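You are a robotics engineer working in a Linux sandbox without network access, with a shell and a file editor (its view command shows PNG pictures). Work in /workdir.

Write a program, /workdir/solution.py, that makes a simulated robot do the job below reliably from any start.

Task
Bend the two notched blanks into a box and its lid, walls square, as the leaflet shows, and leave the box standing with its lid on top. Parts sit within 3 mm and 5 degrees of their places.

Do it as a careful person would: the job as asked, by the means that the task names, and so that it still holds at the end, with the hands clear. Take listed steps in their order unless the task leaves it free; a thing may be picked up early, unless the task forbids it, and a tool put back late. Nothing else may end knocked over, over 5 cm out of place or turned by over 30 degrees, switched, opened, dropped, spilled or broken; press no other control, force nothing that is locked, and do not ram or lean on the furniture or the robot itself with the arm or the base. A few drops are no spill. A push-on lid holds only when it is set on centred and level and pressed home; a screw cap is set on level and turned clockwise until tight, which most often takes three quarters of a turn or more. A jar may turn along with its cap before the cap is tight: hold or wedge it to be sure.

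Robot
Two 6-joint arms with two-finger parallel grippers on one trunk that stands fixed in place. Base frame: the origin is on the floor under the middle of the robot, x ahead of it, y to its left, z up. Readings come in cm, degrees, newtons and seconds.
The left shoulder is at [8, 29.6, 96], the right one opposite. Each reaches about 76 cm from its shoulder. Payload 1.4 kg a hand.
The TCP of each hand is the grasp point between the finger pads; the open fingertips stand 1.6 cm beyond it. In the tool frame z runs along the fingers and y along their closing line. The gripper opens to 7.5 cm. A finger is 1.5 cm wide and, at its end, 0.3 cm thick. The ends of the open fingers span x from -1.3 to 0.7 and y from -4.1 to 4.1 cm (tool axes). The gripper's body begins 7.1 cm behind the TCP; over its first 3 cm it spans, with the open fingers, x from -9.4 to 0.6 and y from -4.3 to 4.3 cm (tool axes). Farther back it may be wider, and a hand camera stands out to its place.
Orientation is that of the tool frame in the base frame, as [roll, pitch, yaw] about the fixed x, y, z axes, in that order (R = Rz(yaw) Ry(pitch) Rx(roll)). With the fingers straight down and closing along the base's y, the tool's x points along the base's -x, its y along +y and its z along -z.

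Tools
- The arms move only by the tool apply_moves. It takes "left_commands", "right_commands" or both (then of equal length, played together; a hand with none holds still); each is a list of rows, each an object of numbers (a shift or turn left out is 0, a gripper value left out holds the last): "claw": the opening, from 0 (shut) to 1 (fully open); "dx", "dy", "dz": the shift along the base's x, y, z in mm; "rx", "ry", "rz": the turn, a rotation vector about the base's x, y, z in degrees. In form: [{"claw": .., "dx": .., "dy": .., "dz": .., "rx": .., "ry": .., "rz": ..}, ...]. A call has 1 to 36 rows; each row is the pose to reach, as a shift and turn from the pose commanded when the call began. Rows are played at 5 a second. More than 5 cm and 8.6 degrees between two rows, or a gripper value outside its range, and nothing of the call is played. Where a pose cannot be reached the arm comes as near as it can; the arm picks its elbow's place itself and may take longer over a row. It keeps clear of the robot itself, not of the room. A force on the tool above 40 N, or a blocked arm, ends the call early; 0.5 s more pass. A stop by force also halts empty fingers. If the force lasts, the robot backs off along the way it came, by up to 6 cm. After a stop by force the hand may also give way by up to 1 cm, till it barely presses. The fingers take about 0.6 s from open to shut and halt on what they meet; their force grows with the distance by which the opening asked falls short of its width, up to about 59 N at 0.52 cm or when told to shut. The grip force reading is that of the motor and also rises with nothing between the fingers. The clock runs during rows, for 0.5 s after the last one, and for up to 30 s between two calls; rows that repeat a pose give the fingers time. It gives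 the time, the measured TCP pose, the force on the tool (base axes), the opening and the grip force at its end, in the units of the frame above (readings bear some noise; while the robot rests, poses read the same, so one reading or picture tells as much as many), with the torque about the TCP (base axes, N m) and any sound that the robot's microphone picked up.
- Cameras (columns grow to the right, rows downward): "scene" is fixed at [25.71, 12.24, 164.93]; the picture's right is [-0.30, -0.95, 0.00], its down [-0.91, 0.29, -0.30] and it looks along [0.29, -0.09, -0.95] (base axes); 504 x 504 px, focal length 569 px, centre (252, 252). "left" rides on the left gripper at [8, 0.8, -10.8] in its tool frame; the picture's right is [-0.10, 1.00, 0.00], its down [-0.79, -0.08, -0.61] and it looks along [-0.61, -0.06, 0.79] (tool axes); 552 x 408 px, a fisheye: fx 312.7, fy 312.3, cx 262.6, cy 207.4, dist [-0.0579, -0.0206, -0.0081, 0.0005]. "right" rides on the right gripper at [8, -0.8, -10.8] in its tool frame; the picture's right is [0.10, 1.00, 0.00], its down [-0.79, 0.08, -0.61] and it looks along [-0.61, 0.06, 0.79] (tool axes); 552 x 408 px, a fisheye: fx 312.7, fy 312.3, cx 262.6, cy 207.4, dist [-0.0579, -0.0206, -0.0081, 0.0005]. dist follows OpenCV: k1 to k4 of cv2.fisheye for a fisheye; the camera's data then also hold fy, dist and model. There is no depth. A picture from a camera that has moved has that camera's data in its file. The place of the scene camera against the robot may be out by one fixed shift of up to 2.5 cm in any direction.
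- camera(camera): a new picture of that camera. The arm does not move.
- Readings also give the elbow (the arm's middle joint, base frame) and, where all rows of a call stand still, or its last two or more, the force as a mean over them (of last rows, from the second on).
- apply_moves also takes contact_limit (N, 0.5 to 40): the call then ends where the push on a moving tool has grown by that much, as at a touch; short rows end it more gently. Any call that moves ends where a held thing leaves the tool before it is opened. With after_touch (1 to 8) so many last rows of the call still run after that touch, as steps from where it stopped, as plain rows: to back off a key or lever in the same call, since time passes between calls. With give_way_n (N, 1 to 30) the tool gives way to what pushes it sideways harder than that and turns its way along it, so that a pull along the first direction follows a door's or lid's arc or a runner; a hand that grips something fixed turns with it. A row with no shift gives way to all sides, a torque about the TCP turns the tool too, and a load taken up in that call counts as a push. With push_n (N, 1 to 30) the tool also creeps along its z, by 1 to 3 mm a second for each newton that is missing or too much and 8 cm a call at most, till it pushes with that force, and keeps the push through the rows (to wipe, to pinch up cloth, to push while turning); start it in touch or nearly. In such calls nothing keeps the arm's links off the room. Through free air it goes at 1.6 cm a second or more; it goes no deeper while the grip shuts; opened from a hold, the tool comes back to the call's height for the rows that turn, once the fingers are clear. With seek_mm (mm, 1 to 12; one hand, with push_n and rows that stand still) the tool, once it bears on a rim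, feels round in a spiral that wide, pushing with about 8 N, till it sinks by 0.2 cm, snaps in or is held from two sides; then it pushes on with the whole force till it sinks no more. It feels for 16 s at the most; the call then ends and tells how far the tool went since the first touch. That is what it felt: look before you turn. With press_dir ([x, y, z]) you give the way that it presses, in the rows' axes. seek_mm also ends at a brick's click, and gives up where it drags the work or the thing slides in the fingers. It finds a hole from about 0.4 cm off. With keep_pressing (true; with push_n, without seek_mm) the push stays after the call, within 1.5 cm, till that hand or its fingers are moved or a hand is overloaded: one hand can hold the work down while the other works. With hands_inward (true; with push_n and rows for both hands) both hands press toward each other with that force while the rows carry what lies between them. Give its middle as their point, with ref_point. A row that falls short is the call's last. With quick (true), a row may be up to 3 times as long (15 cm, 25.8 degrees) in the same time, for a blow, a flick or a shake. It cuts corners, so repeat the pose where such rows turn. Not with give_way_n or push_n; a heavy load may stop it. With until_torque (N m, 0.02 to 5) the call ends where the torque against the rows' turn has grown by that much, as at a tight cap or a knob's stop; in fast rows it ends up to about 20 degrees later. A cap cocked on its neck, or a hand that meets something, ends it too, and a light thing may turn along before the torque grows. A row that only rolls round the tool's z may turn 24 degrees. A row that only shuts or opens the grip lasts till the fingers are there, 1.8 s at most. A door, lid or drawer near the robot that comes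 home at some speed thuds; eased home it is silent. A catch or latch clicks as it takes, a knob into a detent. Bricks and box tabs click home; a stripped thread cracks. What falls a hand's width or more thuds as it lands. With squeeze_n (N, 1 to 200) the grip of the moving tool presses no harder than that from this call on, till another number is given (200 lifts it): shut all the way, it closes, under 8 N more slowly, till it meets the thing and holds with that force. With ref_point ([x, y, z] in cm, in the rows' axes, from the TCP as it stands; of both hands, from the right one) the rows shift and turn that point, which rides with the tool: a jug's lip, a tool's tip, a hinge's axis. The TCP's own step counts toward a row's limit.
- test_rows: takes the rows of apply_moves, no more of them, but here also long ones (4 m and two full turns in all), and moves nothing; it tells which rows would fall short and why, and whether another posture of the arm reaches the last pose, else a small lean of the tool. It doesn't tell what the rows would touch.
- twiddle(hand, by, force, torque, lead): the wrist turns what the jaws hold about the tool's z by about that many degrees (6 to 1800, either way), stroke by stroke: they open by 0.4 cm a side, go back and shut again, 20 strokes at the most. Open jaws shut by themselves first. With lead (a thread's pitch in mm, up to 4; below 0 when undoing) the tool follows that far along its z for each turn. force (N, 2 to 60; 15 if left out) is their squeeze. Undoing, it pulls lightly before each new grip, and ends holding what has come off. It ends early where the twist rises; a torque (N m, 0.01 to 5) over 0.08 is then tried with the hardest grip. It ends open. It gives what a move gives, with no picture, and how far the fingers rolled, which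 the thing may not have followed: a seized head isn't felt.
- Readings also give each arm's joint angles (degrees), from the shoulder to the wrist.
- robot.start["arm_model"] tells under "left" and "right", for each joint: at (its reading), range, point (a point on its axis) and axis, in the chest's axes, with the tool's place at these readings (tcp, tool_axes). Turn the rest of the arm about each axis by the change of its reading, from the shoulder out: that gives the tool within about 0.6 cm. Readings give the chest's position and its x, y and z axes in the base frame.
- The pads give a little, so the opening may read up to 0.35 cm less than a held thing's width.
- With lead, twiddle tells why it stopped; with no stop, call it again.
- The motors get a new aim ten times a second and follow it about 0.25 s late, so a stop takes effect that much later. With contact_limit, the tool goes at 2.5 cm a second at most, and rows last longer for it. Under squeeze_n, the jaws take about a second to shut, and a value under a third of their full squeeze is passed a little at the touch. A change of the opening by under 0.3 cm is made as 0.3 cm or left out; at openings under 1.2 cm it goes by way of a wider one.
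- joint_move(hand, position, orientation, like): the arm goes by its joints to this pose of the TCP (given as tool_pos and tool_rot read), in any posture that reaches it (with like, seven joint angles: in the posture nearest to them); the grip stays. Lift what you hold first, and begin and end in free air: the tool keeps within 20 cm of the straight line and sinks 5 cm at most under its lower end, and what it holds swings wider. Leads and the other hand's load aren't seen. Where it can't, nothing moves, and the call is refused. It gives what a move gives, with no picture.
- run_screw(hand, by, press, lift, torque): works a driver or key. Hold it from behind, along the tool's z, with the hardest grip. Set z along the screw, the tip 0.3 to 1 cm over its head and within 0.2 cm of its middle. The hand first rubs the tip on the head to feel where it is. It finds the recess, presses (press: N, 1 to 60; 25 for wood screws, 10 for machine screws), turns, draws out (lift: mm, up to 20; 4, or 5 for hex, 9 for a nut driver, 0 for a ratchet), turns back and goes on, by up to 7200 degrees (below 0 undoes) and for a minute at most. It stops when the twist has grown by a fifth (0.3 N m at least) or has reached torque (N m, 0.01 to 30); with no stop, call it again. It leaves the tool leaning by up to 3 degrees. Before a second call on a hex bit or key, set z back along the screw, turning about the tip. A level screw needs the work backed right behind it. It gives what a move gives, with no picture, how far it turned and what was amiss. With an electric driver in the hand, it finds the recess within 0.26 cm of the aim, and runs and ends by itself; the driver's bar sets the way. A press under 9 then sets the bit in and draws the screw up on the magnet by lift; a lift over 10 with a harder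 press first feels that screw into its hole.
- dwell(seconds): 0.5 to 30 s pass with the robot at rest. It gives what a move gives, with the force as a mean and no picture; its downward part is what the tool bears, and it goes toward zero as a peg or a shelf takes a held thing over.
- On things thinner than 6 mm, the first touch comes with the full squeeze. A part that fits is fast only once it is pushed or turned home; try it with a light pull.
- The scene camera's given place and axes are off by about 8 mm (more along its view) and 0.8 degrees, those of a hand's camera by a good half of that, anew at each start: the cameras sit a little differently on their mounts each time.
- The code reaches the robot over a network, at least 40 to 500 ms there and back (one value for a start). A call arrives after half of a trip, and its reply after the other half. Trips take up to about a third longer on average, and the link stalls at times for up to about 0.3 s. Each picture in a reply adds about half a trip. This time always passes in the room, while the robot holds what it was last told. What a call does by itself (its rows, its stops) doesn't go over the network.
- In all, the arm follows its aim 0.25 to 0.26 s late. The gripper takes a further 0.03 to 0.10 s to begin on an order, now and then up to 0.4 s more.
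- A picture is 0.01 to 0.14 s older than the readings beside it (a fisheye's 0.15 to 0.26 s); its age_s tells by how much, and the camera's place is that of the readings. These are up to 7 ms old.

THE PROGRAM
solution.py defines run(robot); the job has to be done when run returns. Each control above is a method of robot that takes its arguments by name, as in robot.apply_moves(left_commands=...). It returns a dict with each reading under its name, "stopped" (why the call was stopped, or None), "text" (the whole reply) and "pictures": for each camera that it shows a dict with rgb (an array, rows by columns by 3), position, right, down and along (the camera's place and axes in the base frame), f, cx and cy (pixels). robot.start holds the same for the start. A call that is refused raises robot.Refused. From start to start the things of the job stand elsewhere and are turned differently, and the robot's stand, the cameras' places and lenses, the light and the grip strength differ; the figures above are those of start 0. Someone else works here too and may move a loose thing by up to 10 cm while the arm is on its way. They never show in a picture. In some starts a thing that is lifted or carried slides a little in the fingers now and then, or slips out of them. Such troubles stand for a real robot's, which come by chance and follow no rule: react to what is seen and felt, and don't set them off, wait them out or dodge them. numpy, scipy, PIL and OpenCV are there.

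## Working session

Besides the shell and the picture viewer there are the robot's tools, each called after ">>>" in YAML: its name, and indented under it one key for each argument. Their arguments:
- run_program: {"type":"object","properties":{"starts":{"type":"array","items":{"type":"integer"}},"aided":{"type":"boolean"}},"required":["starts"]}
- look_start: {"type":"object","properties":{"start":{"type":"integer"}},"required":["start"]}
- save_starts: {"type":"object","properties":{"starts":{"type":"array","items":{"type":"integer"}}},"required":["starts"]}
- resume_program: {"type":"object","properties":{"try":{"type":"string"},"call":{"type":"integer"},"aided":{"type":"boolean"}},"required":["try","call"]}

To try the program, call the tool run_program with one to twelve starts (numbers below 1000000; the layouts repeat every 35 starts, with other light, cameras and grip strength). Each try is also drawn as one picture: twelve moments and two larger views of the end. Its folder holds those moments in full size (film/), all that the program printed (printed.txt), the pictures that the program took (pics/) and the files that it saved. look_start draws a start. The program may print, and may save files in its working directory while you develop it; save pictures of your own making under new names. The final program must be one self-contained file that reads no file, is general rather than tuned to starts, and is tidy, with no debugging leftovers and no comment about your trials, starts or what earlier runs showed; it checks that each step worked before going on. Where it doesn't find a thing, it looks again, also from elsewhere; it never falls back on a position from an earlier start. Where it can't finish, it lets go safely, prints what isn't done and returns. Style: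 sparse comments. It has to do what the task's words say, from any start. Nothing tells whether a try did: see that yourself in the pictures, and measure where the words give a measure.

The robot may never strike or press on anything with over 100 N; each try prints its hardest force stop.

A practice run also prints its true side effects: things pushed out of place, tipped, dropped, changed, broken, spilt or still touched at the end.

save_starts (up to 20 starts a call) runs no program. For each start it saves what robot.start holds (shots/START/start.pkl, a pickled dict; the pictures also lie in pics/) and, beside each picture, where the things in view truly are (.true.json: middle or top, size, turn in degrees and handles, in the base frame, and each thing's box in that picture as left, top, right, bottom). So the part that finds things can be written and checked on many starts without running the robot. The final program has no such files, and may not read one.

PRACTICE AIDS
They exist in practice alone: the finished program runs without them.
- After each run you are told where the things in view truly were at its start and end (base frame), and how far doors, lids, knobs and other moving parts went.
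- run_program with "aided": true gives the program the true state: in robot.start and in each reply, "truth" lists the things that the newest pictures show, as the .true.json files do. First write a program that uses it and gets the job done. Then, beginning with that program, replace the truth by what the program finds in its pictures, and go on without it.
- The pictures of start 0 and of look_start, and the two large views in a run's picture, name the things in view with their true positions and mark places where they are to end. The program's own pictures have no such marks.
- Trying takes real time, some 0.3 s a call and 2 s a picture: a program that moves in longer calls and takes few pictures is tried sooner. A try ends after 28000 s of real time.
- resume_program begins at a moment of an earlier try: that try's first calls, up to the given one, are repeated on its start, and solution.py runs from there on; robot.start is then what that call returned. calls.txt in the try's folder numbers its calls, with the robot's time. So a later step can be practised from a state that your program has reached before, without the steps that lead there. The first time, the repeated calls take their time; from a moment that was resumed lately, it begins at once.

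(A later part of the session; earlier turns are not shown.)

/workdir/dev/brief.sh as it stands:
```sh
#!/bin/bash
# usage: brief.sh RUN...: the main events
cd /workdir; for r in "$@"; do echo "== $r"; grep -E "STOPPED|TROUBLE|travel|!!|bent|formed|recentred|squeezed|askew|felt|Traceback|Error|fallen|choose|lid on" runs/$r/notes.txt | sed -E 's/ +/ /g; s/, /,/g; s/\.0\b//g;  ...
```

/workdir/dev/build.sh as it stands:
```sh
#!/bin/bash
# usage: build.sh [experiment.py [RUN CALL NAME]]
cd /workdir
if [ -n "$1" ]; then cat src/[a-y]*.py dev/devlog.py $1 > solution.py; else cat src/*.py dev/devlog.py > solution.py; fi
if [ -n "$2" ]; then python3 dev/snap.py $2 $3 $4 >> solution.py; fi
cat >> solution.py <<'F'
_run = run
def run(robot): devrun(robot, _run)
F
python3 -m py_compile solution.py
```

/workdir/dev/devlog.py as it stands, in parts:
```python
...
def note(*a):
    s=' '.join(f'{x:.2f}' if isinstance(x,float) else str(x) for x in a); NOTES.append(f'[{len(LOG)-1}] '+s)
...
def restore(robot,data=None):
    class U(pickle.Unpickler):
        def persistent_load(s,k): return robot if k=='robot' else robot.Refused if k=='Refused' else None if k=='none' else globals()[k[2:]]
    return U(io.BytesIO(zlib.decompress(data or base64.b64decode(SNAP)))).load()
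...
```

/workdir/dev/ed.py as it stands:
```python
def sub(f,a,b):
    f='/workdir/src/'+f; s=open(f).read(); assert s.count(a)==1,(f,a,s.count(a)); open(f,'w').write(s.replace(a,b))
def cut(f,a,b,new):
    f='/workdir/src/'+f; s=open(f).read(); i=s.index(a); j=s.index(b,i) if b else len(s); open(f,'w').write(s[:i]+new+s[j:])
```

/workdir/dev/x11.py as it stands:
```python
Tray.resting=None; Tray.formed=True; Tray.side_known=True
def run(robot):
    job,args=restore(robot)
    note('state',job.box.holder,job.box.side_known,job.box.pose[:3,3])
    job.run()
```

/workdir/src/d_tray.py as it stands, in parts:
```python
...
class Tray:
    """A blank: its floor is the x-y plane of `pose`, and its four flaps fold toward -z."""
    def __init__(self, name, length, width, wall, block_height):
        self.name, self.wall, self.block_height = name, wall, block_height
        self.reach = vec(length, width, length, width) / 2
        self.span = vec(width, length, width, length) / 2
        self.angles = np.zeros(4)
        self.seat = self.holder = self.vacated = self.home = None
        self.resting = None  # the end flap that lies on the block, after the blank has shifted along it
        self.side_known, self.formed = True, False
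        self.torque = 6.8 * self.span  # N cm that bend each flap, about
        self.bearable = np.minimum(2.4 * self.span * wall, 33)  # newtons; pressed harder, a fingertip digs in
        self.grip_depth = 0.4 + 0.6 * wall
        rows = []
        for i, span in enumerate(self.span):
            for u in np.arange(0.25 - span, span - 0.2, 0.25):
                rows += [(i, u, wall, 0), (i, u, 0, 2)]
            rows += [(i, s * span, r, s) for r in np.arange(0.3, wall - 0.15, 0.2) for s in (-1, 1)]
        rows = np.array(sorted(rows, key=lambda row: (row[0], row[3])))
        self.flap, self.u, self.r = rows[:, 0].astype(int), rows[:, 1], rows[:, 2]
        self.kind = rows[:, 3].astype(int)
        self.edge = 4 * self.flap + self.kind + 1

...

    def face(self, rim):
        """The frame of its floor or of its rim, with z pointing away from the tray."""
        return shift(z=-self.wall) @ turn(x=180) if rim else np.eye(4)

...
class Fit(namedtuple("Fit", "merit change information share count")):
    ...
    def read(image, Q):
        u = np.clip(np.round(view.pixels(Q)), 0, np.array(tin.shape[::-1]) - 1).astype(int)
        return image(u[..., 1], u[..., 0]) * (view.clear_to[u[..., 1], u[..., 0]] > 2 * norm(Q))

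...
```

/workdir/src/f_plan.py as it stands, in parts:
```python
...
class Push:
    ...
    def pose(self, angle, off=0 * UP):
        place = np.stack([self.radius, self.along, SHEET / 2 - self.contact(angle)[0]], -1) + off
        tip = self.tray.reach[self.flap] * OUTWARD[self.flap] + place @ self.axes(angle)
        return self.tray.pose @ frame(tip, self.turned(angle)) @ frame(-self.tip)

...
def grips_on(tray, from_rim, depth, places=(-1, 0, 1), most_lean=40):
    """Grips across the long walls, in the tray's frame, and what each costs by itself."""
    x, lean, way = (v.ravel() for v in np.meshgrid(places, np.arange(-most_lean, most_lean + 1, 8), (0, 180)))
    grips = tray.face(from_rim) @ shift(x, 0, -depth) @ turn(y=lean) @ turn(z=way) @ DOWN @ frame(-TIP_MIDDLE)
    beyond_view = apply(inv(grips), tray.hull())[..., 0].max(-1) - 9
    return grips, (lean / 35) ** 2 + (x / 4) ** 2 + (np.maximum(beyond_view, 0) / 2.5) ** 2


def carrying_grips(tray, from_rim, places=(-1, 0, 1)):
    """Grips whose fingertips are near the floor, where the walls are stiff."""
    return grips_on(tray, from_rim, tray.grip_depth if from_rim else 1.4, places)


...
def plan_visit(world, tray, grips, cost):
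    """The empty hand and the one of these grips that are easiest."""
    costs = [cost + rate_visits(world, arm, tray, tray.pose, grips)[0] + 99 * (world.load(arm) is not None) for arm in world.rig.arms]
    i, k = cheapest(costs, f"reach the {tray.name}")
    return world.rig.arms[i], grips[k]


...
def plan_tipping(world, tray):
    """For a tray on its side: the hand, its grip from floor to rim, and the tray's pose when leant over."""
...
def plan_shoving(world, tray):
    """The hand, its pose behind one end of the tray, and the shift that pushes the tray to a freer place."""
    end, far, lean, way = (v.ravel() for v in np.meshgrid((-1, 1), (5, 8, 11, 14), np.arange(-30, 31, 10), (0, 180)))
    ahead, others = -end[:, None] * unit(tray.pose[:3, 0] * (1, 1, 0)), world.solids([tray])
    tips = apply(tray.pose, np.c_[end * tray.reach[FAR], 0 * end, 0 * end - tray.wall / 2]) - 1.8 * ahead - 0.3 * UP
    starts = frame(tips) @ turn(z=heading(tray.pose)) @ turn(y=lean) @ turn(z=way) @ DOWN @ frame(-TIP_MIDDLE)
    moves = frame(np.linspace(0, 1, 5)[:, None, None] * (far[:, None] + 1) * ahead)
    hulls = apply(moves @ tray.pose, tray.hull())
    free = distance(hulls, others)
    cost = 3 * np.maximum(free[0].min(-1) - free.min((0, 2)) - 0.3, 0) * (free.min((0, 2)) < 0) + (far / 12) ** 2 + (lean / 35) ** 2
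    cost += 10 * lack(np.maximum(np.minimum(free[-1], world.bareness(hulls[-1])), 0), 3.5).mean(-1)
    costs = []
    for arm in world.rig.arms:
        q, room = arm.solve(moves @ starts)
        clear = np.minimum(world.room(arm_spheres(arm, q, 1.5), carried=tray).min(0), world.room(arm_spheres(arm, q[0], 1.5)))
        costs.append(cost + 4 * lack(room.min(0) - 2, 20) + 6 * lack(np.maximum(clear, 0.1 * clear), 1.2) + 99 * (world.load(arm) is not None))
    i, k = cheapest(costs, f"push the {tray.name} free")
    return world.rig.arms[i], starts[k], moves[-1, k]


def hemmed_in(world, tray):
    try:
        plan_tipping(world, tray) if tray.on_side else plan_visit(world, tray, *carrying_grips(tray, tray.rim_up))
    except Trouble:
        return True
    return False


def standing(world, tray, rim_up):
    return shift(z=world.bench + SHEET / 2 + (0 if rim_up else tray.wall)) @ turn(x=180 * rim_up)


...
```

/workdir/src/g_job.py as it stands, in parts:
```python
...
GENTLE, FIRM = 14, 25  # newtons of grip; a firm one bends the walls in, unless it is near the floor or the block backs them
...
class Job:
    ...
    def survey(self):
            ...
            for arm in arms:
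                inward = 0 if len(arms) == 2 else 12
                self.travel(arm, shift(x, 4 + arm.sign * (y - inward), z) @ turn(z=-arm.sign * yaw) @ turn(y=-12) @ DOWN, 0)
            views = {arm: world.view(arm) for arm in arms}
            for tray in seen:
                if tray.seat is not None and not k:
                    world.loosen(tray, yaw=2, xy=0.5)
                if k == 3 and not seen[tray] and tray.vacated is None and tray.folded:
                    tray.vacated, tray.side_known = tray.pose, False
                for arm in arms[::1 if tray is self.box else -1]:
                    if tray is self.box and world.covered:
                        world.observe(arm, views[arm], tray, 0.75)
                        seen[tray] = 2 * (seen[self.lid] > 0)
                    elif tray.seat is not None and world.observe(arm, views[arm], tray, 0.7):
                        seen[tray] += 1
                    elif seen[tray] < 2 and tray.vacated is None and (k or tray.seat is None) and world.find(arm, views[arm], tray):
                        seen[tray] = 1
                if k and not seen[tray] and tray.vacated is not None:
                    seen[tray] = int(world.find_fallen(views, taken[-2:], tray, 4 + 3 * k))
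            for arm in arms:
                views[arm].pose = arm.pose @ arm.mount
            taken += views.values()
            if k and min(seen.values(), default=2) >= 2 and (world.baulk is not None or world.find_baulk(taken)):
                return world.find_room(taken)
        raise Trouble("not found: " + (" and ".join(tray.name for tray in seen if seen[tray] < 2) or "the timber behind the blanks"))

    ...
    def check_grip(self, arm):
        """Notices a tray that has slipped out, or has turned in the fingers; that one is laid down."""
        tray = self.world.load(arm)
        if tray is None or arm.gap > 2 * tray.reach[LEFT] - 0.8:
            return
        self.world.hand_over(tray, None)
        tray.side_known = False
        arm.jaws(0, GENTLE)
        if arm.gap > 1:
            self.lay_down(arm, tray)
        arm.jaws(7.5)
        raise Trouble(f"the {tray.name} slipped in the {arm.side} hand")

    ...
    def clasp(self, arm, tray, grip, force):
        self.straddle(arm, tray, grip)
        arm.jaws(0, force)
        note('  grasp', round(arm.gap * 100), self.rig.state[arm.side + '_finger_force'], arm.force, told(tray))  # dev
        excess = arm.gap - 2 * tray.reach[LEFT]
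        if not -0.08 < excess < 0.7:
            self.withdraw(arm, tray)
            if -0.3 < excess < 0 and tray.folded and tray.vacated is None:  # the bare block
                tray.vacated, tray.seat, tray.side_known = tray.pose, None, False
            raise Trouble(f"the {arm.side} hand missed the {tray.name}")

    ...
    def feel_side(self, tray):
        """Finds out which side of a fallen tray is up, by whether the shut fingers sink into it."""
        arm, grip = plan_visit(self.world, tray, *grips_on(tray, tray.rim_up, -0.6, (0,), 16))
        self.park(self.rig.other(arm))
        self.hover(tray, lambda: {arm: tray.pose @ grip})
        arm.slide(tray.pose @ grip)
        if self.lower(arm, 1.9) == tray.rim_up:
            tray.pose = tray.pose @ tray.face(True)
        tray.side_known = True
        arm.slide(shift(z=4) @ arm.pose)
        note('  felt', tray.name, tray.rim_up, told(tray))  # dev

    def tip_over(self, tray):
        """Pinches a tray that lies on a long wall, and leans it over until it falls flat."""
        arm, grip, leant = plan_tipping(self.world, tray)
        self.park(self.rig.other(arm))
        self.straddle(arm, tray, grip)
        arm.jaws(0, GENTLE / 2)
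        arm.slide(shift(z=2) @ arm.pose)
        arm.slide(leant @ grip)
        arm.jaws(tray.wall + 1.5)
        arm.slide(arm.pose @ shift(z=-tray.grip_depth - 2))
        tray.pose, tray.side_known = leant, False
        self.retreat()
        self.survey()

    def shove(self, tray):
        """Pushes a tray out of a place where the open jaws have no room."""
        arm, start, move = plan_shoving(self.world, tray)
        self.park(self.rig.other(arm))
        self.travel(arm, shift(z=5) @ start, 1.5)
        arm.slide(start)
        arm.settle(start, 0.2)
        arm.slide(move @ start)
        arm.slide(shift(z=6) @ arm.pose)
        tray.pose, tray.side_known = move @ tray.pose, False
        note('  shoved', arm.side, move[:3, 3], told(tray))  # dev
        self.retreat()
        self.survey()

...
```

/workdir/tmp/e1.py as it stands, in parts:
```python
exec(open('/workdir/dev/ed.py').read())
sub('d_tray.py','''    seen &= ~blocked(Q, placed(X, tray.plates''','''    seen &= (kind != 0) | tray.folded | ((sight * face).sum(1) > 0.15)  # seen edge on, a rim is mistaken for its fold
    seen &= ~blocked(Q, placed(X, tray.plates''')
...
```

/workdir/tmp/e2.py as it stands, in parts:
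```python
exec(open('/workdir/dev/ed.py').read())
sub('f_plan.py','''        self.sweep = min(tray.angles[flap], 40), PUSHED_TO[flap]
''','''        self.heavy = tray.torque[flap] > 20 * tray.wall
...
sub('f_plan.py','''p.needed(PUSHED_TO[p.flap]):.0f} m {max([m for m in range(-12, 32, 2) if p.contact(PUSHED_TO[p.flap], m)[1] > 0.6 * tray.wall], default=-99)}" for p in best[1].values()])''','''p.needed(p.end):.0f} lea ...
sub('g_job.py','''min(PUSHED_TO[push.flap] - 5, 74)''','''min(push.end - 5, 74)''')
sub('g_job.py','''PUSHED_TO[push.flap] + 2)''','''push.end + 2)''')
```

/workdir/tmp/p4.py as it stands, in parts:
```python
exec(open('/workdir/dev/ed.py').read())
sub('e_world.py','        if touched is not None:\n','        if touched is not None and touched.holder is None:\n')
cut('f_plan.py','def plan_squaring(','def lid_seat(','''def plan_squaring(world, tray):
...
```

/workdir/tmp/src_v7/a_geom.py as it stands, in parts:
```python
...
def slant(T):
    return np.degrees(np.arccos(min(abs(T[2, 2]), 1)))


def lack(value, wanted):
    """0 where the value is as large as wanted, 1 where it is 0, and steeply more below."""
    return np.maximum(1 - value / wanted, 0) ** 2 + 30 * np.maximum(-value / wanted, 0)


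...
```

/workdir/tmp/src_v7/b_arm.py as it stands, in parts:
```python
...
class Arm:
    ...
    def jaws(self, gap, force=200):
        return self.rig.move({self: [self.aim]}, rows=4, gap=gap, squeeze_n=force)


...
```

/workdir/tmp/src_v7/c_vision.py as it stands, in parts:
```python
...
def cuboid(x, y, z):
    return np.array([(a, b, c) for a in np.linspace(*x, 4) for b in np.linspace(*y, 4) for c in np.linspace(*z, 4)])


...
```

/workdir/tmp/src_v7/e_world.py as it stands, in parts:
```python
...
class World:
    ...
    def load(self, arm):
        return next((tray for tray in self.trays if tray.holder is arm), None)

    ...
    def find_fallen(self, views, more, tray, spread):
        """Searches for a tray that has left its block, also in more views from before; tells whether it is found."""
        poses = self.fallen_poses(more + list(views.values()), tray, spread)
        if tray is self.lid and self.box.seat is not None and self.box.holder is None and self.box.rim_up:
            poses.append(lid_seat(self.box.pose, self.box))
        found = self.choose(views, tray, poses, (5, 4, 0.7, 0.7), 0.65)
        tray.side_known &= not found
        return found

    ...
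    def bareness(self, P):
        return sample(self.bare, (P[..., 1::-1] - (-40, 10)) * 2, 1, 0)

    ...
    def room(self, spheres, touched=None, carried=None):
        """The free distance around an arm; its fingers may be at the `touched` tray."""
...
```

```bash
cd /workdir; ls runs | tail -8; ls runs/066_start12 | head; dev/brief.sh 066_start12 | head -40
```

```text
059_start17
060_start17
061_start17
062_start18
063_start4
064_start4
065_start18
066_start12
calls.txt
film
film.png
log.pkl
notes.txt
pics
printed.txt
snaps.pkl
solution.py
== 066_start12
[8] fallen? 27.6 [45.7 2.5 78.8] -169 35
[8] choose [317. 301.]
[12] lid on? -5.0 0.2 [92.8 89.1 64.8 90.7] [45.4 -5.2 79.1] -5 180 [45.3 -5.1 77.5]
[30] TROUBLE no clear way to reach the box [90.5 91.2 90.8 90.6] [39.1 0.4 77.7] 15 38 [44.2 9.4 78.2] | [92.8 89.1
[40] lid on? -4.9 0.1 [92.8 89.1 64.8 90.7] [45.4 -5.2 79.1] -5 180 [45.3 -5.1 77.5]
[40] TROUBLE no clear way to reach the box [90.5 91.2 90.8 90.6] [39.1 0.4 77.7] 15 38 [44.2 9.4 78.2] | [92.8 89.1
[50] lid on? -4.9 0.1 [92.8 89.1 64.8 90.7] [45.4 -5.2 79.1] -5 180 [45.3 -5.1 77.5]
[50] TROUBLE no clear way to reach the box [90.5 91.2 90.8 90.6] [39.1 0.4 77.7] 15 38 [44.2 9.4 78.2] | [92.8 89.1
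[60] lid on? -4.9 0.1 [92.8 89.1 64.8 90.7] [45.4 -5.2 79.1] -5 180 [45.3 -5.1 77.5]
[60] TROUBLE no clear way to reach the box [90.5 91.2 90.8 90.6] [39.1 0.4 77.7] 15 38 [44.2 9.4 78.2] | [92.8 89.1
[70] lid on? -4.9 0.1 [92.8 89.1 64.8 90.7] [45.4 -5.2 79.1] -5 180 [45.3 -5.1 77.5]
[70] TROUBLE no clear way to reach the box [90.5 91.2 90.8 90.6] [39.1 0.4 77.7] 15 38 [44.2 9.4 78.2] | [92.8 89.1
[80] lid on? -4.9 0.1 [92.8 89.1 64.8 90.7] [45.4 -5.2 79.1] -5 180 [45.3 -5.1 77.5]
[80] TROUBLE no clear way to reach the box [90.5 91.2 90.8 90.6] [39.1 0.4 77.7] 15 38 [44.2 9.4 78.2] | [92.8 89.1
[90] lid on? -4.9 0.1 [92.8 89.1 64.8 90.7] [45.4 -5.2 79.1] -5 180 [45.3 -5.1 77.5]
[90] TROUBLE no clear way to reach the box [90.5 91.2 90.8 90.6] [39.1 0.4 77.7] 15 38 [44.2 9.4 78.2] | [92.8 89.1
[100] lid on? -4.9 0.1 [92.8 89.1 64.8 90.7] [45.4 -5.2 79.1] -5 180 [45.3 -5.1 77.5]
[100] TROUBLE no clear way to reach the box [90.5 91.2 90.8 90.6] [39.1 0.4 77.7] 15 38 [44.2 9.4 78.2] | [92.8 89.
[110] lid on? -4.9 0.1 [92.8 89.1 64.8 90.7] [45.4 -5.2 79.1] -5 180 [45.3 -5.1 77.5]
[110] TROUBLE no clear way to reach the box [90.5 91.2 90.8 90.6] [39.1 0.4 77.7] 15 38 [44.2 9.4 78.2] | [92.8 89.
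[120] lid on? -4.9 0.1 [92.8 89.1 64.8 90.7] [45.4 -5.2 79.1] -5 180 [45.3 -5.1 77.5]
[120] TROUBLE no clear way to reach the box [90.5 91.2 90.8 90.6] [39.1 0.4 77.7] 15 38 [44.2 9.4 78.2] | [92.8 89.
```

```bash
cd /workdir; ls runs/066_start12/film; ls runs/066_start12/pics | head -20; cat dev/devlog.py; cat tmp/v1.py | head -40; cat dev/brief.sh
```

```text
00_0s.png
01_46s.png
02_83s.png
03_114s.png
04_168s.png
05_246s.png
06_349s.png
07_478s.png
08_661s.png
09_776s.png
10_908s.png
11_1050s.png
478_left.json
478_left.png
479_right.json
479_right.png
482_left.json
482_left.png
483_right.json
483_right.png
486_left.json
486_left.png
487_right.json
487_right.png
501_left.json
501_left.png
502_right.json
502_right.png
505_left.json
505_left.png
506_right.json
506_right.png


# ---- development only
import pickle, traceback
np.set_printoptions(precision=2, suppress=True, linewidth=170)
LOG=[]; NOTES=[]
def note(*a):
    s=' '.join(f'{x:.2f}' if isinstance(x,float) else str(x) for x in a); NOTES.append(f'[{len(LOG)-1}] '+s)
def keep(**k): LOG[-1].setdefault('keep',[]).append(k)
def _strip(r): return {k:({c:{a:b for a,b in p.items() if a!='rgb'} for c,p in v.items()} if k=='pictures' else v) for k,v in r.items()}
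class Proxy:
    def __init__(s,r): s._r=r; s.start=r.start; s.Refused=r.Refused; LOG.append(dict(name='start',kw={},r=_strip(r.start)))
    def __getattr__(s,n):
        def f(**kw):
            r=getattr(s._r,n)(**kw); LOG.append(dict(name=n,kw=kw,r=_strip(r)))
            if r.get('stopped'): note('STOPPED',r['stopped'][:150])
            for k in r:
                if 'out of reach' in k or 'sound' in k or 'hear' in k: note('!!',k,r[k])
            return r
        return f
def truth(name):
    for t in LOG[-1]['r'].get('truth',[]):
        if t['name']==name: return t
def flaps(w):
    return [ (truth(f'{a} {w} flap') or {}).get('now') for a in('first long','second long','first end','second end')]
def devrun(robot,f):
    try: f(Proxy(robot))
    except Exception: NOTES.append(traceback.format_exc()); print(traceback.format_exc()[-150:])
    pickle.dump(LOG,open('log.pkl','wb')); open('notes.txt','w').write('\n'.join(NOTES)+'\n')
def told(tray):
    for e in LOG[::-1]:
        if 'truth' in e['r']: break
    T={t['name']:t for t in e['r'].get('truth',[])}
    if not T: return ''
    w=tray.name; b=T.get('wide box blank' if w=='box' else 'narrow lid blank',{}); k=T.get(w+' forming block',{})
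    return ' '.join(str(v) for v in([T.get(f'{a} {w} flap',{}).get('now') for a in('first end','second long','second end','first long')],b.get('centre'),b.get('yaw'),b.get('tilt'),k.get('centre'))).replace(',','').replace('None','-')
def resumed(robot):
    job=Job(robot)
    for a in job.rig.arms:
        q=np.delete(robot.start[a.side+'_joint angles'],2)
        a.first=np.eye(4); a.first=inv(a.chain(q)[0])@a.reading
    return job
import io, base64, zlib
SNAPS={}
def _dump(o,robot):
    class P(pickle.Pickler):
        def persistent_id(s,x):
            if x is robot: return 'robot'
            if x is robot.Refused: return 'Refused'
            if isinstance(x,type) and globals().get(x.__name__) is x: return 'g:'+x.__name__
            if isinstance(x,np.ndarray) and x.ndim==3 and x.dtype=='u1': return 'none'
    b=io.BytesIO(); P(b).dump(o); return zlib.compress(b.getvalue(),1)
def restore(robot,data=None):
    class U(pickle.Unpickler):
        def persistent_load(s,k): return robot if k=='robot' else robot.Refused if k=='Refused' else None if k=='none' else globals()[k[2:]]
    return U(io.BytesIO(zlib.decompress(data or base64.b64decode(SNAP)))).load()
def _snapped(name):
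    f=getattr(Job,name)
    def g(self,*a):
        try: SNAPS.setdefault((len(LOG)-1,name),_dump((self,a),self.rig.robot))
        except Exception as e: note('nosnap',name,e)
        return f(self,*a)
    setattr(Job,name,g)
for _n in 'form fold stroke press_home squeeze slew pick turn_over cover survey set_down assemble work orient'.split():
    if hasattr(Job,_n): _snapped(_n)
_devrun=devrun
def devrun(robot,f):
    _devrun(robot,f); pickle.dump(SNAPS,open('snaps.pkl','wb'))
import sys
exec(open('/workdir/dev/tools.py').read())
exec(open('/workdir/dev/devlog.py').read())
def at(run,call,name,L=None):
    S=pickle.load(open(f'/workdir/runs/{run}/snaps.pkl','rb')); R=Replay(L or run); R.i=call
    LOG[:]=[dict(r={})]; NOTES.clear()
    job,args=restore(R,S[call,name]); return job,args,R
def truth_after(L,i,tray):
    w=tray.name; out=[None]*4
    for e in L[i:]:
        T={t['name']:t for t in e['r'].get('truth',[])}
        for k,a in enumerate(('first end','second long','second end','first long')):
            if out[k] is None: out[k]=T.get(f'{a} {w} flap',{}).get('now')
    return out
if __name__=='__main__':
  for run in sys.argv[1:]:
    L=load(run); S=list(pickle.load(open(f'/workdir/runs/{run}/snaps.pkl','rb')))
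    for (c0,n0),(c,n) in zip(S,S[1:]):
        if n0=='press_home' and n=='survey':
            out=[]
            for sig in (2.5,12):
                job,_,R=at(run,c,n,L); tray=job.lid if job.box.formed else job.box
                for f in ENDS: job.world.swing(tray,f,88,sig)
                try: job.survey()
                except BaseException as e: out.append(repr(e)[:30])
                out.append((tray.angles[[0,2]].round().tolist(),job.world.flap_doubt(tray)[[0,2]].round(1).tolist()))
            print(run,c,tray.name,*out,truth_after(L,c,tray)[::2])
#!/bin/bash
# usage: brief.sh RUN...: the main events
cd /workdir; for r in "$@"; do echo "== $r"; grep -E "STOPPED|TROUBLE|travel|!!|bent|formed|recentred|squeezed|askew|felt|Traceback|Error|fallen|choose|lid on" runs/$r/notes.txt | sed -E 's/ +/ /g; s/, /,/g; s/\.0\b//g; s/([0-9]\.[0-9])[0-9]\b/\1/g' | cut -c1-${W:-115}; done
```

View /workdir/runs/066_start12/film.png

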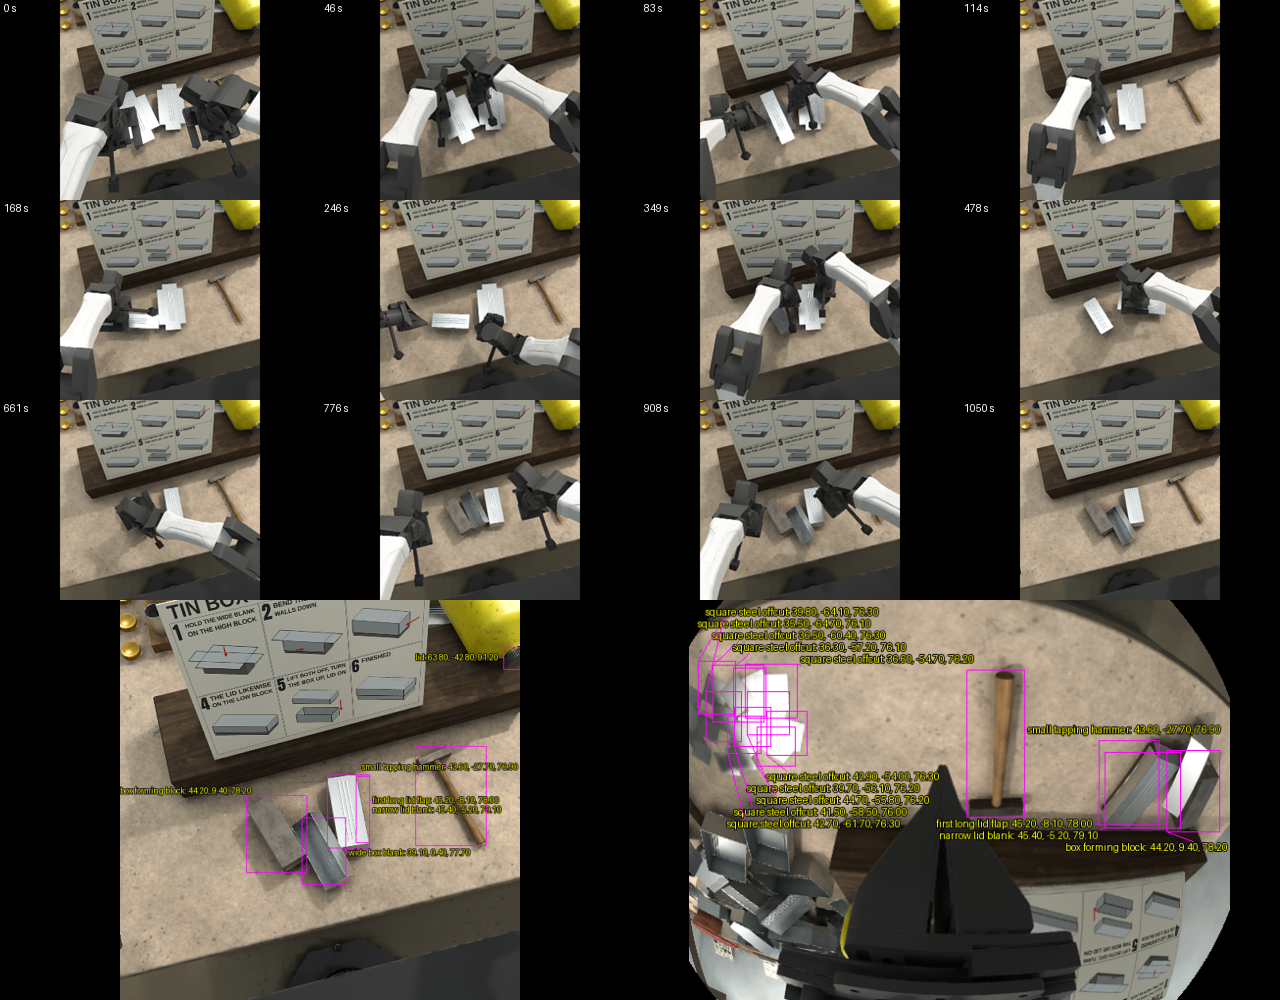

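```bash
cd /workdir; cp -r src tmp/src_v8; grep -n "def lack" -A3 src/a_geom.py; grep -n "def slant" -A3 src/a_geom.py; python3 - <<'E'
exec(open('/workdir/dev/ed.py').read())
sub('f_plan.py','''(free.min((0, 2)) < 0) + (far / 12) ** 2 + (lean / 35) ** 2
    cost += 10 * lack(np.maximum(np.minimum(free[-1], world.bareness(hulls[-1])), 0), 3.5).mean(-1)
''','''(free.min((0, 2)) < 0) + (far / 14) ** 2 + (lean / 35) ** 2
    crowding = lack(np.maximum(np.minimum(free[-1], world.bareness(hulls[-1])), 0), 3.5)
    cost += 10 * crowding.mean(-1) + 4 * crowding.max(-1)
''')
cut('f_plan.py','def hemmed_in','def standing','''def plan_feeling(world, tray):
    return plan_visit(world, tray, *grips_on(tray, tray.rim_up, -0.6, (-3, 0, 3), 16))


def hemmed_in(world, tray):
    """Whether a fallen tray leans on something, or leaves the hand no room."""
    try:
        if tray.on_side:
            plan_tipping(world, tray)
        else:
            plan_visit(world, tray, *carrying_grips(tray, tray.rim_up))
            tray.side_known or plan_feeling(world, tray)
    except Trouble:
        return True
    return 18 < slant(tray.pose) < 72 and not world.covered


''')
sub('g_job.py','plan_visit(self.world, tray, *grips_on(tray, tray.rim_up, -0.6, (0,), 16))','plan_feeling(self.world, tray)')
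E
grep -n "def hemmed_in" -A16 src/f_plan.py; dev/build.sh dev/x11.py 044_start12 425 survey
```

```text
85:def lack(value, wanted):
86-    """0 where the value is as large as wanted, 1 where it is 0, and steeply more below."""
87-    return np.maximum(1 - value / wanted, 0) ** 2 + 30 * np.maximum(-value / wanted, 0)
88-
81:def slant(T):
82-    return np.degrees(np.arccos(min(abs(T[2, 2]), 1)))
83-
84-
254:def hemmed_in(world, tray):
255-    """Whether a fallen tray leans on something, or leaves the hand no room."""
256-    try:
257-        if tray.on_side:
258-            plan_tipping(world, tray)
259-        else:
260-            plan_visit(world, tray, *carrying_grips(tray, tray.rim_up))
261-            tray.side_known or plan_feeling(world, tray)
262-    except Trouble:
263-        return True
264-    return 18 < slant(tray.pose) < 72 and not world.covered
265-
266-
267-def standing(world, tray, rim_up):
268-    return shift(z=world.bench + SHEET / 2 + (0 if rim_up else tray.wall)) @ turn(x=180 * rim_up)
269-
270-
```

>>> resume_program:
  try: "044_start12"
  call: 425
  aided: true

```text
start 12: the program ran to its end; ended at 1413 s after 310 calls; force stops 0; side effects: none; picture: runs/067_start12/film.png
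truly, at the start (base frame, cm): 
truly, at the end (base frame, cm): narrow lid blank middle [35.2, 2.1, 79.7], turned 13.0 degrees; square steel offcut middle [36.6, -54.7, 76.2], turned 174.0 degrees; square steel offcut middle [42.9, -54.0, 76.3], turned 160.0 degrees; square steel offcut middle [36.3, -57.2, 76.1], turned 104.0 degrees; square steel offcut middle [39.7, -56.1, 76.2], turned 148.0 degrees; small tapping hammer middle [43.6, -27.7, 76.9], turned -170.0 degrees; square steel offcut middle [44.7, -55.8, 76.2], turned 137.0 degrees; square steel offcut middle [36.5, -60.4, 76.3], turned 118.0 degrees; square steel offcut middle [41.5, -58.5, 76.0], turned 111.0 degrees; lid middle [63.8, -42.8, 91.2], turned 97.0 degrees; box forming block middle [44.0, 10.0, 78.2], turned 14.0 degrees; square steel offcut middle [42.7, -61.7, 76.3], turned 178.0 degrees; square steel offcut middle [35.5, -64.7, 76.1], turned 143.0 degrees; square steel offcut middle [39.8, -64.1, 76.3], turned 154.0 degrees; square steel offcut middle [44.6, -62.1, 76.1], turned 129.0 degrees; second long lid flap middle [34.5, 5.0, 78.6], turned to 90.5 degrees (shut 0.0, open 90.0)
truly, parts that move: first long lid flap turns from 0 (shut) to 90 (open) degrees: 90.7 at the start, 90.7 to 91 on the way, 91 at the end; second end lid flap turns from 0 (shut) to 90 (open) degrees: 64.8 at the start, 64.8 to 64.8 on the way, 64.8 at the end; first long box flap turns from 0 (shut) to 90 (open) degrees: 90.5 at the start, 90.5 to 90.6 on the way, 90.6 at the end; second end box flap turns from 0 (shut) to 90 (open) degrees: 90.8 at the start, 90.8 to 90.9 on the way, 90.9 at the end; second long lid flap turns from 0 (shut) to 90 (open) degrees: 89.1 at the start, 89.1 to 90.5 on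 the way, 90.5 at the end; first end lid flap turns from 0 (shut) to 90 (open) degrees: 92.8 at the start, 92.8 to 92.8 on the way, 92.8 at the end; second long box flap turns from 0 (shut) to 90 (open) degrees: 91.2 at the start, 91.2 to 91.2 on the way, 91.2 at the end; first end box flap turns from 0 (shut) to 90 (open) degrees: 90.4 at the start, 90.4 to 90.6 on the way, 90.6 at the end
Looking again: not found: box.
Looking again: not found: box.
Looking again: not found: box.
Looking again: not found: box.
Looking again: not found: box.
Looking again: not found: box.
Looking again: not found: box.
Done: the box stands with its lid on.
```

```bash
cd /workdir; W=150 dev/brief.sh 067_start12 | head -60; grep -E "shoved" runs/067_start12/notes.txt | head
```

```text
== 067_start12
[8] fallen? 27.7 [45.6 2.5 78.8] -169 35
[8] choose [313. 298.]
[12] lid on? -5.0 0.2 [- 89.1 64.8 90.7] [45.4 -5.2 79.1] -5 180 [45.3 -5.1 77.5]
[46] TROUBLE not found: box [90.5 91.2 90.8 90.6] [40 1.8 76] 11 0 [44.2 9.4 78.2] | [- 89.1 64.8 90.7] [45.4 -5.2 79.1] -4 180 [45.3 -5.2 77.5]
[72] TROUBLE not found: box [90.5 91.2 90.8 90.6] [40 1.8 76] 11 0 [44.2 9.4 78.2] | [- 89.1 64.8 90.7] [45.4 -5.2 79.1] -4 180 [45.3 -5.2 77.5]
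[98] TROUBLE not found: box [90.5 91.2 90.8 90.6] [40 1.8 76] 11 0 [44.2 9.4 78.2] | [- 89.1 64.8 90.7] [45.4 -5.2 79.1] -4 180 [45.3 -5.2 77.5]
[124] TROUBLE not found: box [90.5 91.2 90.8 90.6] [40 1.8 76] 11 0 [44.2 9.4 78.2] | [- 89.1 64.8 90.7] [45.4 -5.2 79.1] -4 180 [45.3 -5.2 77.5]
[150] TROUBLE not found: box [90.5 91.2 90.8 90.6] [40 1.8 76] 11 0 [44.2 9.4 78.2] | [- 89.1 64.8 90.7] [45.4 -5.2 79.1] -4 180 [45.3 -5.2 77.5]
[168] lid on? -4.9 0.6 [- 89.1 64.8 90.7] [45.4 -5.2 79.1] -4 180 [45.3 -5.2 77.5]
[200] TROUBLE not found: box [90.5 91.2 - 90.6] [34.8 0.8 76] 13 0 [44.2 9.4 78.2] | [- 89.1 64.8 90.7] [45.4 -5.2 79.1] -4 180 [45.3 -5.2 77.5]
[226] TROUBLE not found: box [90.5 91.2 - 90.6] [34.8 0.8 76] 13 0 [44.2 9.4 78.2] | [- 89.1 64.8 90.7] [45.4 -5.2 79.1] -4 180 [45.3 -5.2 77.5]
[236] fallen? 27.6 [34.6 0.9 77.5] -167 2
[236] choose [382. 306.]
[240] lid on? -4.2 0.7 [- 89.1 64.8 90.7] [45.4 -5.2 79.1] -4 180 [45.3 -5.2 77.5]
[253] felt box True [90.5 91.2 90.8 90.6] [34.8 0.8 76] 13 0 [44.2 9.4 78.2]
[308] lid on? 0.0 0.7 [- 90.5 64.8 91] [35.2 2.1 79.7] 13 180 [45.3 -5.2 77.5]
[20]   shoved left [-5.9  -1.07 -0.  ] [90.5 91.2 90.8 90.6] [40.0 1.8 76.0] 11.0 0 [44.2 9.4 78.2]
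[174]   shoved left [-5.92 -0.95  0.  ] [90.5 91.2 90.8 90.6] [34.8 0.8 76.0] 13.0 0 [44.2 9.4 78.2]
```

View /workdir/runs/067_start12/film.png

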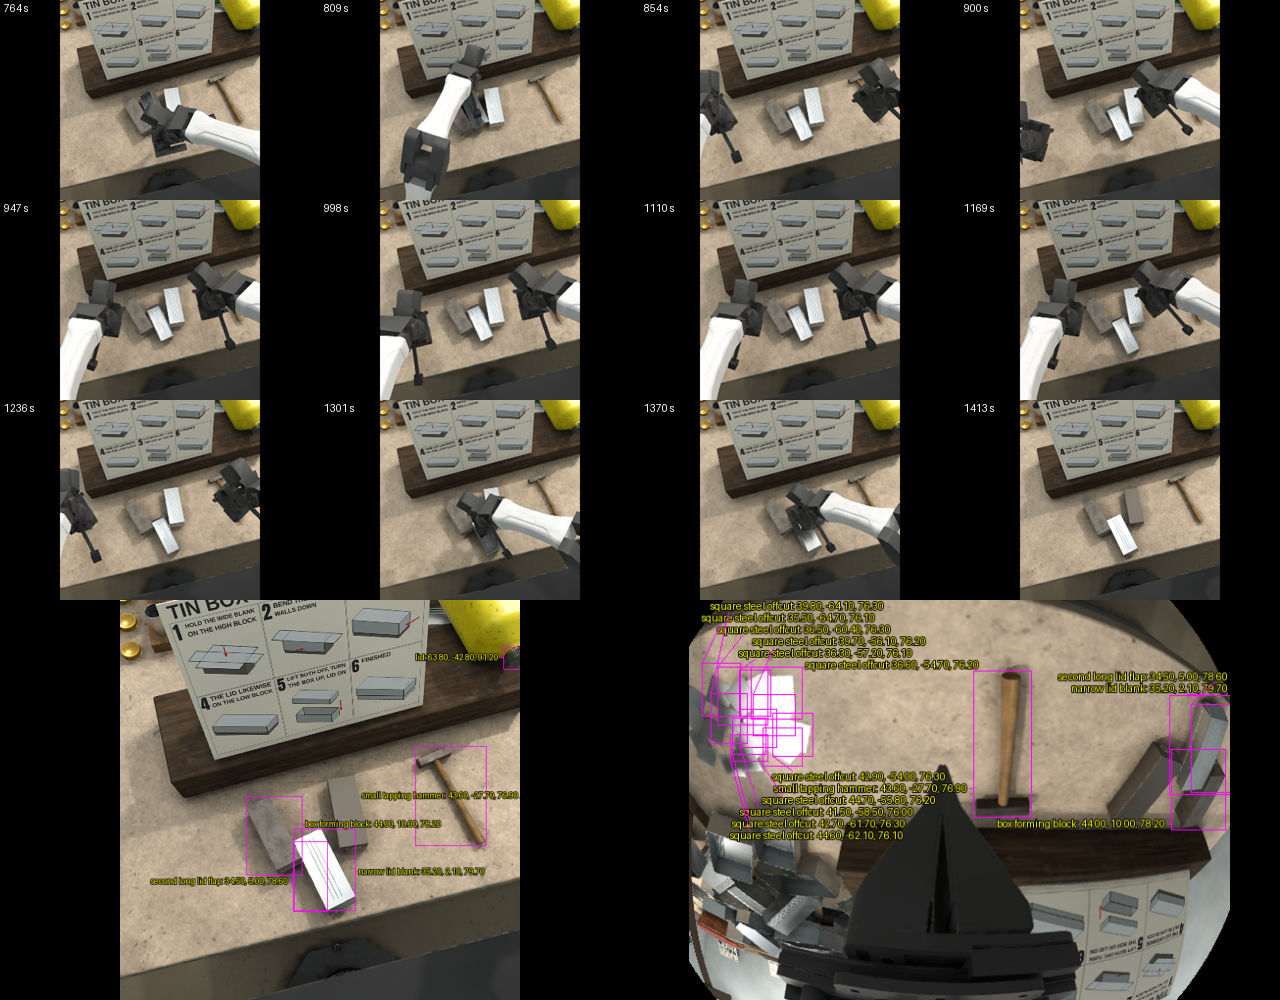

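```bash
cd /workdir; awk -F'[][]' '$2>=20 && $2<=46' runs/067_start12/notes.txt | grep "box" | cut -c1-130 | head -20; echo; awk -F'[][]' '$2>=150 && $2<=175' runs/067_start12/notes.txt | grep "box" | cut -c1-130 | head -14
```

```text
[26]   see l box 70 117 chi 8 [0.1, 0.0, -5.2, 0.4, 0.2, -0.2] [90, 90, 90, 91]
[26]   see r box 46 145 chi 7 [-0.1, 0.2, 0.8, -0.4, 0.3, -0.1] [90, 90, 90, 91]
[30]   see l box 59 97 chi 7 [0.5, 0.3, -0.0, -0.2, 0.1, -0.4] [90, 90, 90, 91]
[30]   see r box 44 128 chi 13 [0.3, 0.7, 0.6, -0.5, 0.2, 0.2] [90, 90, 89, 91]
[34]   see l box 64 117 chi 11 [1.0, 0.1, 0.4, 0.2, 0.3, -0.7] [90, 90, 89, 91]
[34]   see r box 42 118 chi 0 [0.0, 0.1, 0.1, -0.1, 0.1, 0.0] [90, 90, 90, 91]
[38]   see l box 72 34 chi 12 [-0.7, 0.3, -1.1, -0.4, -0.4, 0.3] [90, 90, 90, 91]
[38]   see r box 59 91 chi 7 [0.1, 0.7, 0.5, -0.5, 0.1, -0.1] [90, 90, 90, 91]
[42]   see l box 50 104 chi 8 [0.0, 0.2, -1.1, -0.4, -0.2, -0.0] [90, 90, 90, 91]
[42]   see r box 38 121 chi 17 [-0.0, 0.8, 2.1, -0.4, 0.1, -0.4] [90, 90, 90, 91]
[46]   see l box 0 0 chi 0 [0.0, 0.0, 0.0, 0.0, 0.0, 0.0] [90, 90, 90, 91]
[46]   see r box 0 0 chi 0 [0.0, 0.0, 0.0, 0.0, 0.0, 0.0] [90, 90, 90, 91]
[46] TROUBLE not found: box [90.5 91.2 90.8 90.6] [40.0 1.8 76.0] 11.0 0 [44.2 9.4 78.2] | [- 89.1 64.8 90.7] [45.4 -5.2 79.1] -4.

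[150]   see l box 0 0 chi 0 [0.0, 0.0, 0.0, 0.0, 0.0, 0.0] [90, 89, 90, 91]
[150]   see r box 0 0 chi 0 [0.0, 0.0, 0.0, 0.0, 0.0, 0.0] [90, 89, 90, 91]
[150] TROUBLE not found: box [90.5 91.2 90.8 90.6] [40.0 1.8 76.0] 11.0 0 [44.2 9.4 78.2] | [- 89.1 64.8 90.7] [45.4 -5.2 79.1] -4
[156]   see l box 65 89 chi 5 [0.3, 0.4, -1.7, 0.2, -0.6, -0.3] [91, 89, 90, 91]
[156]   see r box 54 158 chi 3 [-0.6, 0.3, 0.9, -0.0, -0.1, -0.3] [90, 89, 90, 91]
[160]   see l box 75 121 chi 1 [-0.1, 0.1, 0.4, -0.1, -0.2, -0.1] [91, 89, 90, 91]
[160]   see r box 44 120 chi 5 [-0.6, -0.5, 0.7, 0.1, -0.2, -0.1] [90, 90, 90, 91]
[164]   see l box 58 92 chi 1 [0.2, 0.1, -0.0, -0.0, 0.0, -0.1] [91, 89, 90, 91]
[164]   see r box 46 123 chi 4 [-0.6, 0.1, 0.5, -0.2, -0.2, -0.3] [91, 89, 90, 91]
[168]   see l box 82 34 chi 11 [-0.7, 0.3, -0.8, -0.4, -0.4, 0.3] [91, 89, 90, 91]
[168]   see r box 70 94 chi 3 [-0.7, -0.1, 0.3, 0.0, -0.3, -0.3] [91, 89, 90, 91]
[168] box [39.63  3.97 79.78] -170.90 [90. 89. 90. 91.]
[168]   cheapest push the box free 7.39
```

```bash
cd /workdir; grep -n "side_known" src/*.py | cut -c1-170; python3 - <<'E'
exec(open('/workdir/dev/ed.py').read())
sub('d_tray.py','''        self.side_known, self.formed = True, False
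''','''        self.side_known, self.lost, self.formed = True, False, False
''')
sub('d_tray.py','''    def face(self, rim):''','''    def lose(self):
        """It has left its block and may have come to rest in any way."""
        self.vacated, self.side_known, self.lost = self.block, False, True

    def face(self, rim):''')
sub('e_world.py','''        tray.side_known &= not found
''','''        if found:
            tray.side_known = tray.lost = False
''')
sub('g_job.py','''                    tray.vacated, tray.side_known = tray.pose, False
                for arm in arms[::1 if tray is self.box else -1]:
''','''                    tray.lose()
                for arm in [] if tray.lost else arms[::1 if tray is self.box else -1]:
''')
sub('g_job.py','''                if k and not seen[tray] and tray.vacated is not None:
                    seen[tray] = int(world.find_fallen(views, taken[-2:], tray, 4 + 3 * k))
''','''                if seen[tray] < min(k, 2) and tray.vacated is not None and world.find_fallen(views, taken[-2:], tray, 4 + 3 * k):
                    seen[tray] = 1 + (k > 2 and seen[tray] > 0)
''')
sub('g_job.py','''        tray.side_known = False
        arm.jaws(0, GENTLE)''','''        tray.lose()
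        arm.jaws(0, GENTLE)''')
sub('g_job.py','''                tray.vacated, tray.seat, tray.side_known = tray.pose, None, False
''','''                tray.lose()
''')
sub('g_job.py','''        tray.pose, tray.side_known = leant, False
''','''        tray.pose = leant
        tray.lose()
''')
sub('g_job.py','''        tray.pose, tray.side_known = move @ tray.pose, False
''','''        tray.pose = move @ tray.pose
        tray.lose()
''')
E
grep -n "seat is None\|seat is not None" src/*.py | cut -c1-170; cat dev/x10.py | head -30
```

```text
src/d_tray.py:22:        self.side_known, self.formed = True, False
src/e_world.py:269:        tray.side_known &= not found
src/f_plan.py:261:            tray.side_known or plan_feeling(world, tray)
src/g_job.py:97:                    tray.vacated, tray.side_known = tray.pose, False
src/g_job.py:368:        tray.side_known = False
src/g_job.py:405:                tray.vacated, tray.seat, tray.side_known = tray.pose, None, False
src/g_job.py:496:        tray.side_known = True
src/g_job.py:510:        tray.pose, tray.side_known = leant, False
src/g_job.py:523:        tray.pose, tray.side_known = move @ tray.pose, False
src/g_job.py:539:        if not tray.side_known:
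src/g_job.py:588:        upright = box.holder is None and box.side_known and box.rim_up and slant(box.pose) < 5
src/e_world.py:75:        return [tray for tray in self.trays if tray.seat is not None]
src/e_world.py:220:        if tray.seat is not None:
src/e_world.py:222:        if tray is self.box and self.lid.seat is not None and self.lid.holder is None:
src/e_world.py:229:        last, outline = tray.block if tray.seat is None else tray.pose, cuboid((-1, 1), (-1, 1), (-1, 1))
src/e_world.py:266:        if tray is self.lid and self.box.seat is not None and self.box.holder is None and self.box.rim_up:
src/g_job.py:94:                if tray.seat is not None and not k:
src/g_job.py:102:                    elif tray.seat is not None and world.observe(arm, views[arm], tray, 0.7):
src/g_job.py:104:                    elif seen[tray] < 2 and tray.vacated is None and (k or tray.seat is None) and world.find(arm, views[arm], tray):
Tray.resting=None
EXTRA=5
def run(robot):
    job,args=restore(robot)
    for k in range(4):
        if job.lid.angles[ENDS].min()<SQUARE: job.fold(job.lid,ENDS)
    note('bent end',job.lid.angles,told(job.lid))
```

```bash
cd /workdir; python3 - <<'E'
exec(open('/workdir/dev/ed.py').read())
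sub('e_world.py','''        last, outline = tray.block if tray.seat is None else tray.pose, cuboid((-1, 1), (-1, 1), (-1, 1))
''','''        last, outline = tray.pose, cuboid((-1, 1), (-1, 1), (-1, 1))
''')
E
cat > dev/x12.py <<'E'
Tray.resting=None; Tray.formed=True; Tray.side_known=True; Tray.lost=False
DROPS=(2,)
def run(robot):
    job,args=restore(robot)
    count=[0]; see=Job.see_grip
    def chaos(self,arm):
        count[0]+=1
        if count[0] in DROPS:
            tray=self.world.load(arm)
            note('TROUBLE (made) drop',tray.name,tray.pose[:3,3],slant(tray.pose))
            arm.jaws(7.5); arm.jaws(7.5); arm.jaws(0,GENTLE)
            self.check_grip(arm)
        return see(self,arm)
    Job.see_grip=chaos
    job.run()
E
dev/build.sh dev/x12.py 044_start4 424 assemble
```

```text
(no output)
```

>>> resume_program:
  try: "044_start4"
  call: 424
  aided: true

```text
start 4: the program ran to its end; ended at 1282 s after 269 calls; force stops 0; side effects: none; picture: runs/068_start4/film.png
truly, at the start (base frame, cm): 
truly, at the end (base frame, cm): narrow lid blank middle [52.1, -11.1, 79.7], turned 17.0 degrees; square steel offcut middle [46.6, -49.7, 76.2], turned 174.0 degrees; square steel offcut middle [46.3, -52.2, 76.1], turned 104.0 degrees; square steel offcut middle [49.8, -51.1, 76.2], turned 148.0 degrees; second end lid flap middle [45.2, -13.2, 78.6], turned to 91.9 degrees (shut 0.0, open 90.0); square steel offcut middle [46.5, -55.4, 76.3], turned 118.0 degrees; second end box flap middle [45.4, -13.0, 77.8], turned to 90.3 degrees (shut 0.0, open 90.0); square steel offcut middle [52.9, -49.0, 76.3], turned 160.0 degrees; square steel offcut middle [51.5, -53.5, 76.0], turned 111.0 degrees; box forming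 block middle [51.1, 16.0, 78.2], turned 13.0 degrees; square steel offcut middle [45.5, -59.6, 76.1], turned 143.0 degrees; square steel offcut middle [54.7, -50.8, 76.2], turned 137.0 degrees; first long lid flap middle [52.9, -13.9, 78.6], turned to 91.6 degrees (shut 0.0, open 90.0); square steel offcut middle [49.8, -59.1, 76.3], turned 154.0 degrees; second long box flap middle [52.8, -13.5, 77.8], turned to 90.8 degrees (shut 0.0, open 90.0); square steel offcut middle [52.8, -56.7, 76.3], turned 178.0 degrees
truly, parts that move: first long lid flap turns from 0 (shut) to 90 (open) degrees: 90.5 at the start, 90.4 to 91.6 on the way, 91.6 at the end; second long lid flap turns from 0 (shut) to 90 (open) degrees: 88.5 at the start, 88.5 to 91.3 on the way, 91.3 at the end; second end lid flap turns from 0 (shut) to 90 (open) degrees: 0 at the start, 0 to 92.4 on the way, 91.9 at the end; first end lid flap turns from 0 (shut) to 90 (open) degrees: 0 at the start, 0 to 90.2 on the way, 90 at the end; first long box flap turns from 0 (shut) to 90 (open) degrees: 92.8 at the start, 92.5 to 93.3 on the way, 93.3 at the end; second end box flap turns from 0 (shut) to 90 (open) degrees: 90.4 at the start, 90.3 to 90.4 on the way, 90.3 at the end; second long box flap turns from 0 (shut) to 90 (open) degrees: 88.9 at the start, 88.8 to 90.8 on the way, 90.8 at the end; first end box flap turns from 0 (shut) to 90 (open) degrees: 90.1 at the start, 90.1 to 90.1 on the way, 90.1 at the end
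Looking again: the box slipped in the left hand.
Looking again: the lid is not down on the box.
Looking again: the lid does not go on.
Done: the box stands with its lid on.
```

```bash
cd /workdir; W=170 dev/brief.sh 068_start4 | head -40; grep -E "shoved|cheapest" runs/068_start4/notes.txt | cut -c1-120| head -30
```

```text
== 068_start4
[8] lid on? -5.2 0.3 [- 88.9 92.1 90.8] [48.4 1.2 79.2] 9 178 [48.4 1.1 77.5]
[29] TROUBLE (made) drop box [42.7 7.7 91.3] 88.9
[34] TROUBLE the box slipped in the left hand [- 89.1 90.3 92.6] [49.3 2.9 82.7] 112 180 [51.1 16 78.2] | [90 88.9 91.9 90.8] [48.4 1.1 79] 9 180 [48.4 1.1 77.5]
[34] travel left 7.8 6 -0.0
[44] fallen? 26.8 [50. 2.6 80.6] -70 2
[44] choose [269. 273.]
[48] lid on? -3.6 0.3 [- 88.9 91.9 90.8] [48.4 1.1 79] 9 180 [48.4 1.1 77.5]
[59] felt box False [90.1 89.1 - 92.6] [49.4 3.1 82.7] 114 180 [51.1 16 78.2]
[165] lid on? -1.1 0.4 [- 90 91.9 91] [50.5 -10.4 79.7] 16 180 [48.4 1.1 77.5]
[165] TROUBLE the lid is not down on the box [- - 90.3 93.3] - - - [51.1 16 78.2] | [- 90 91.9 91] [50.5 -10.4 79.7] 16 180 [48.4 1.1 77.5]
[175] lid on? -1.1 0.4 [- 90 91.9 91] [50.5 -10.4 79.7] 16 180 [48.4 1.1 77.5]
[224] TROUBLE the lid does not go on [- 90.8 90.3 93.3] - - - [51.1 16 78.2] | [- 90.8 91.9 91.3] [51.6 -10.8 85.4] 18 180 [48.4 1.1 77.5]
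[230] lid on? 15.5 3.3 [- 91 91.9 91.4] [31.2 -35.5 95.8] 1 176 [48.4 1.1 77.5]
[267] lid on? -0.1 1.0 [- 91.3 91.9 91.6] [52.1 -11.1 79.7] 17 180 [48.4 1.1 77.5]
[8]   cheapest set the box down 1.31
[8]   cheapest turn the box over 7.30
[27]   cheapest set the box down 1.33
[27]   cheapest turn the box over 7.18
[48]   cheapest reach the box 2.63
[48]   cheapest reach the box 1.49
[48]   cheapest reach the box 1.49
[59]   cheapest set the box down 10.87
[59]   cheapest turn the box over 16.66
[79]   cheapest set the box down 10.87
[79]   cheapest turn the box over 16.05
[112]   cheapest carry the lid to the box 2.02
[127]   cheapest carry the lid to the box 1.59
[175]   cheapest reach the box 3.49
[175]   cheapest reach the lid 2.55
[175]   cheapest carry the lid to the box 4.31
[193]   cheapest carry the lid to the box 1.71
[230]   cheapest reach the box 7.17
[230]   cheapest carry the lid to the box 1.68
```

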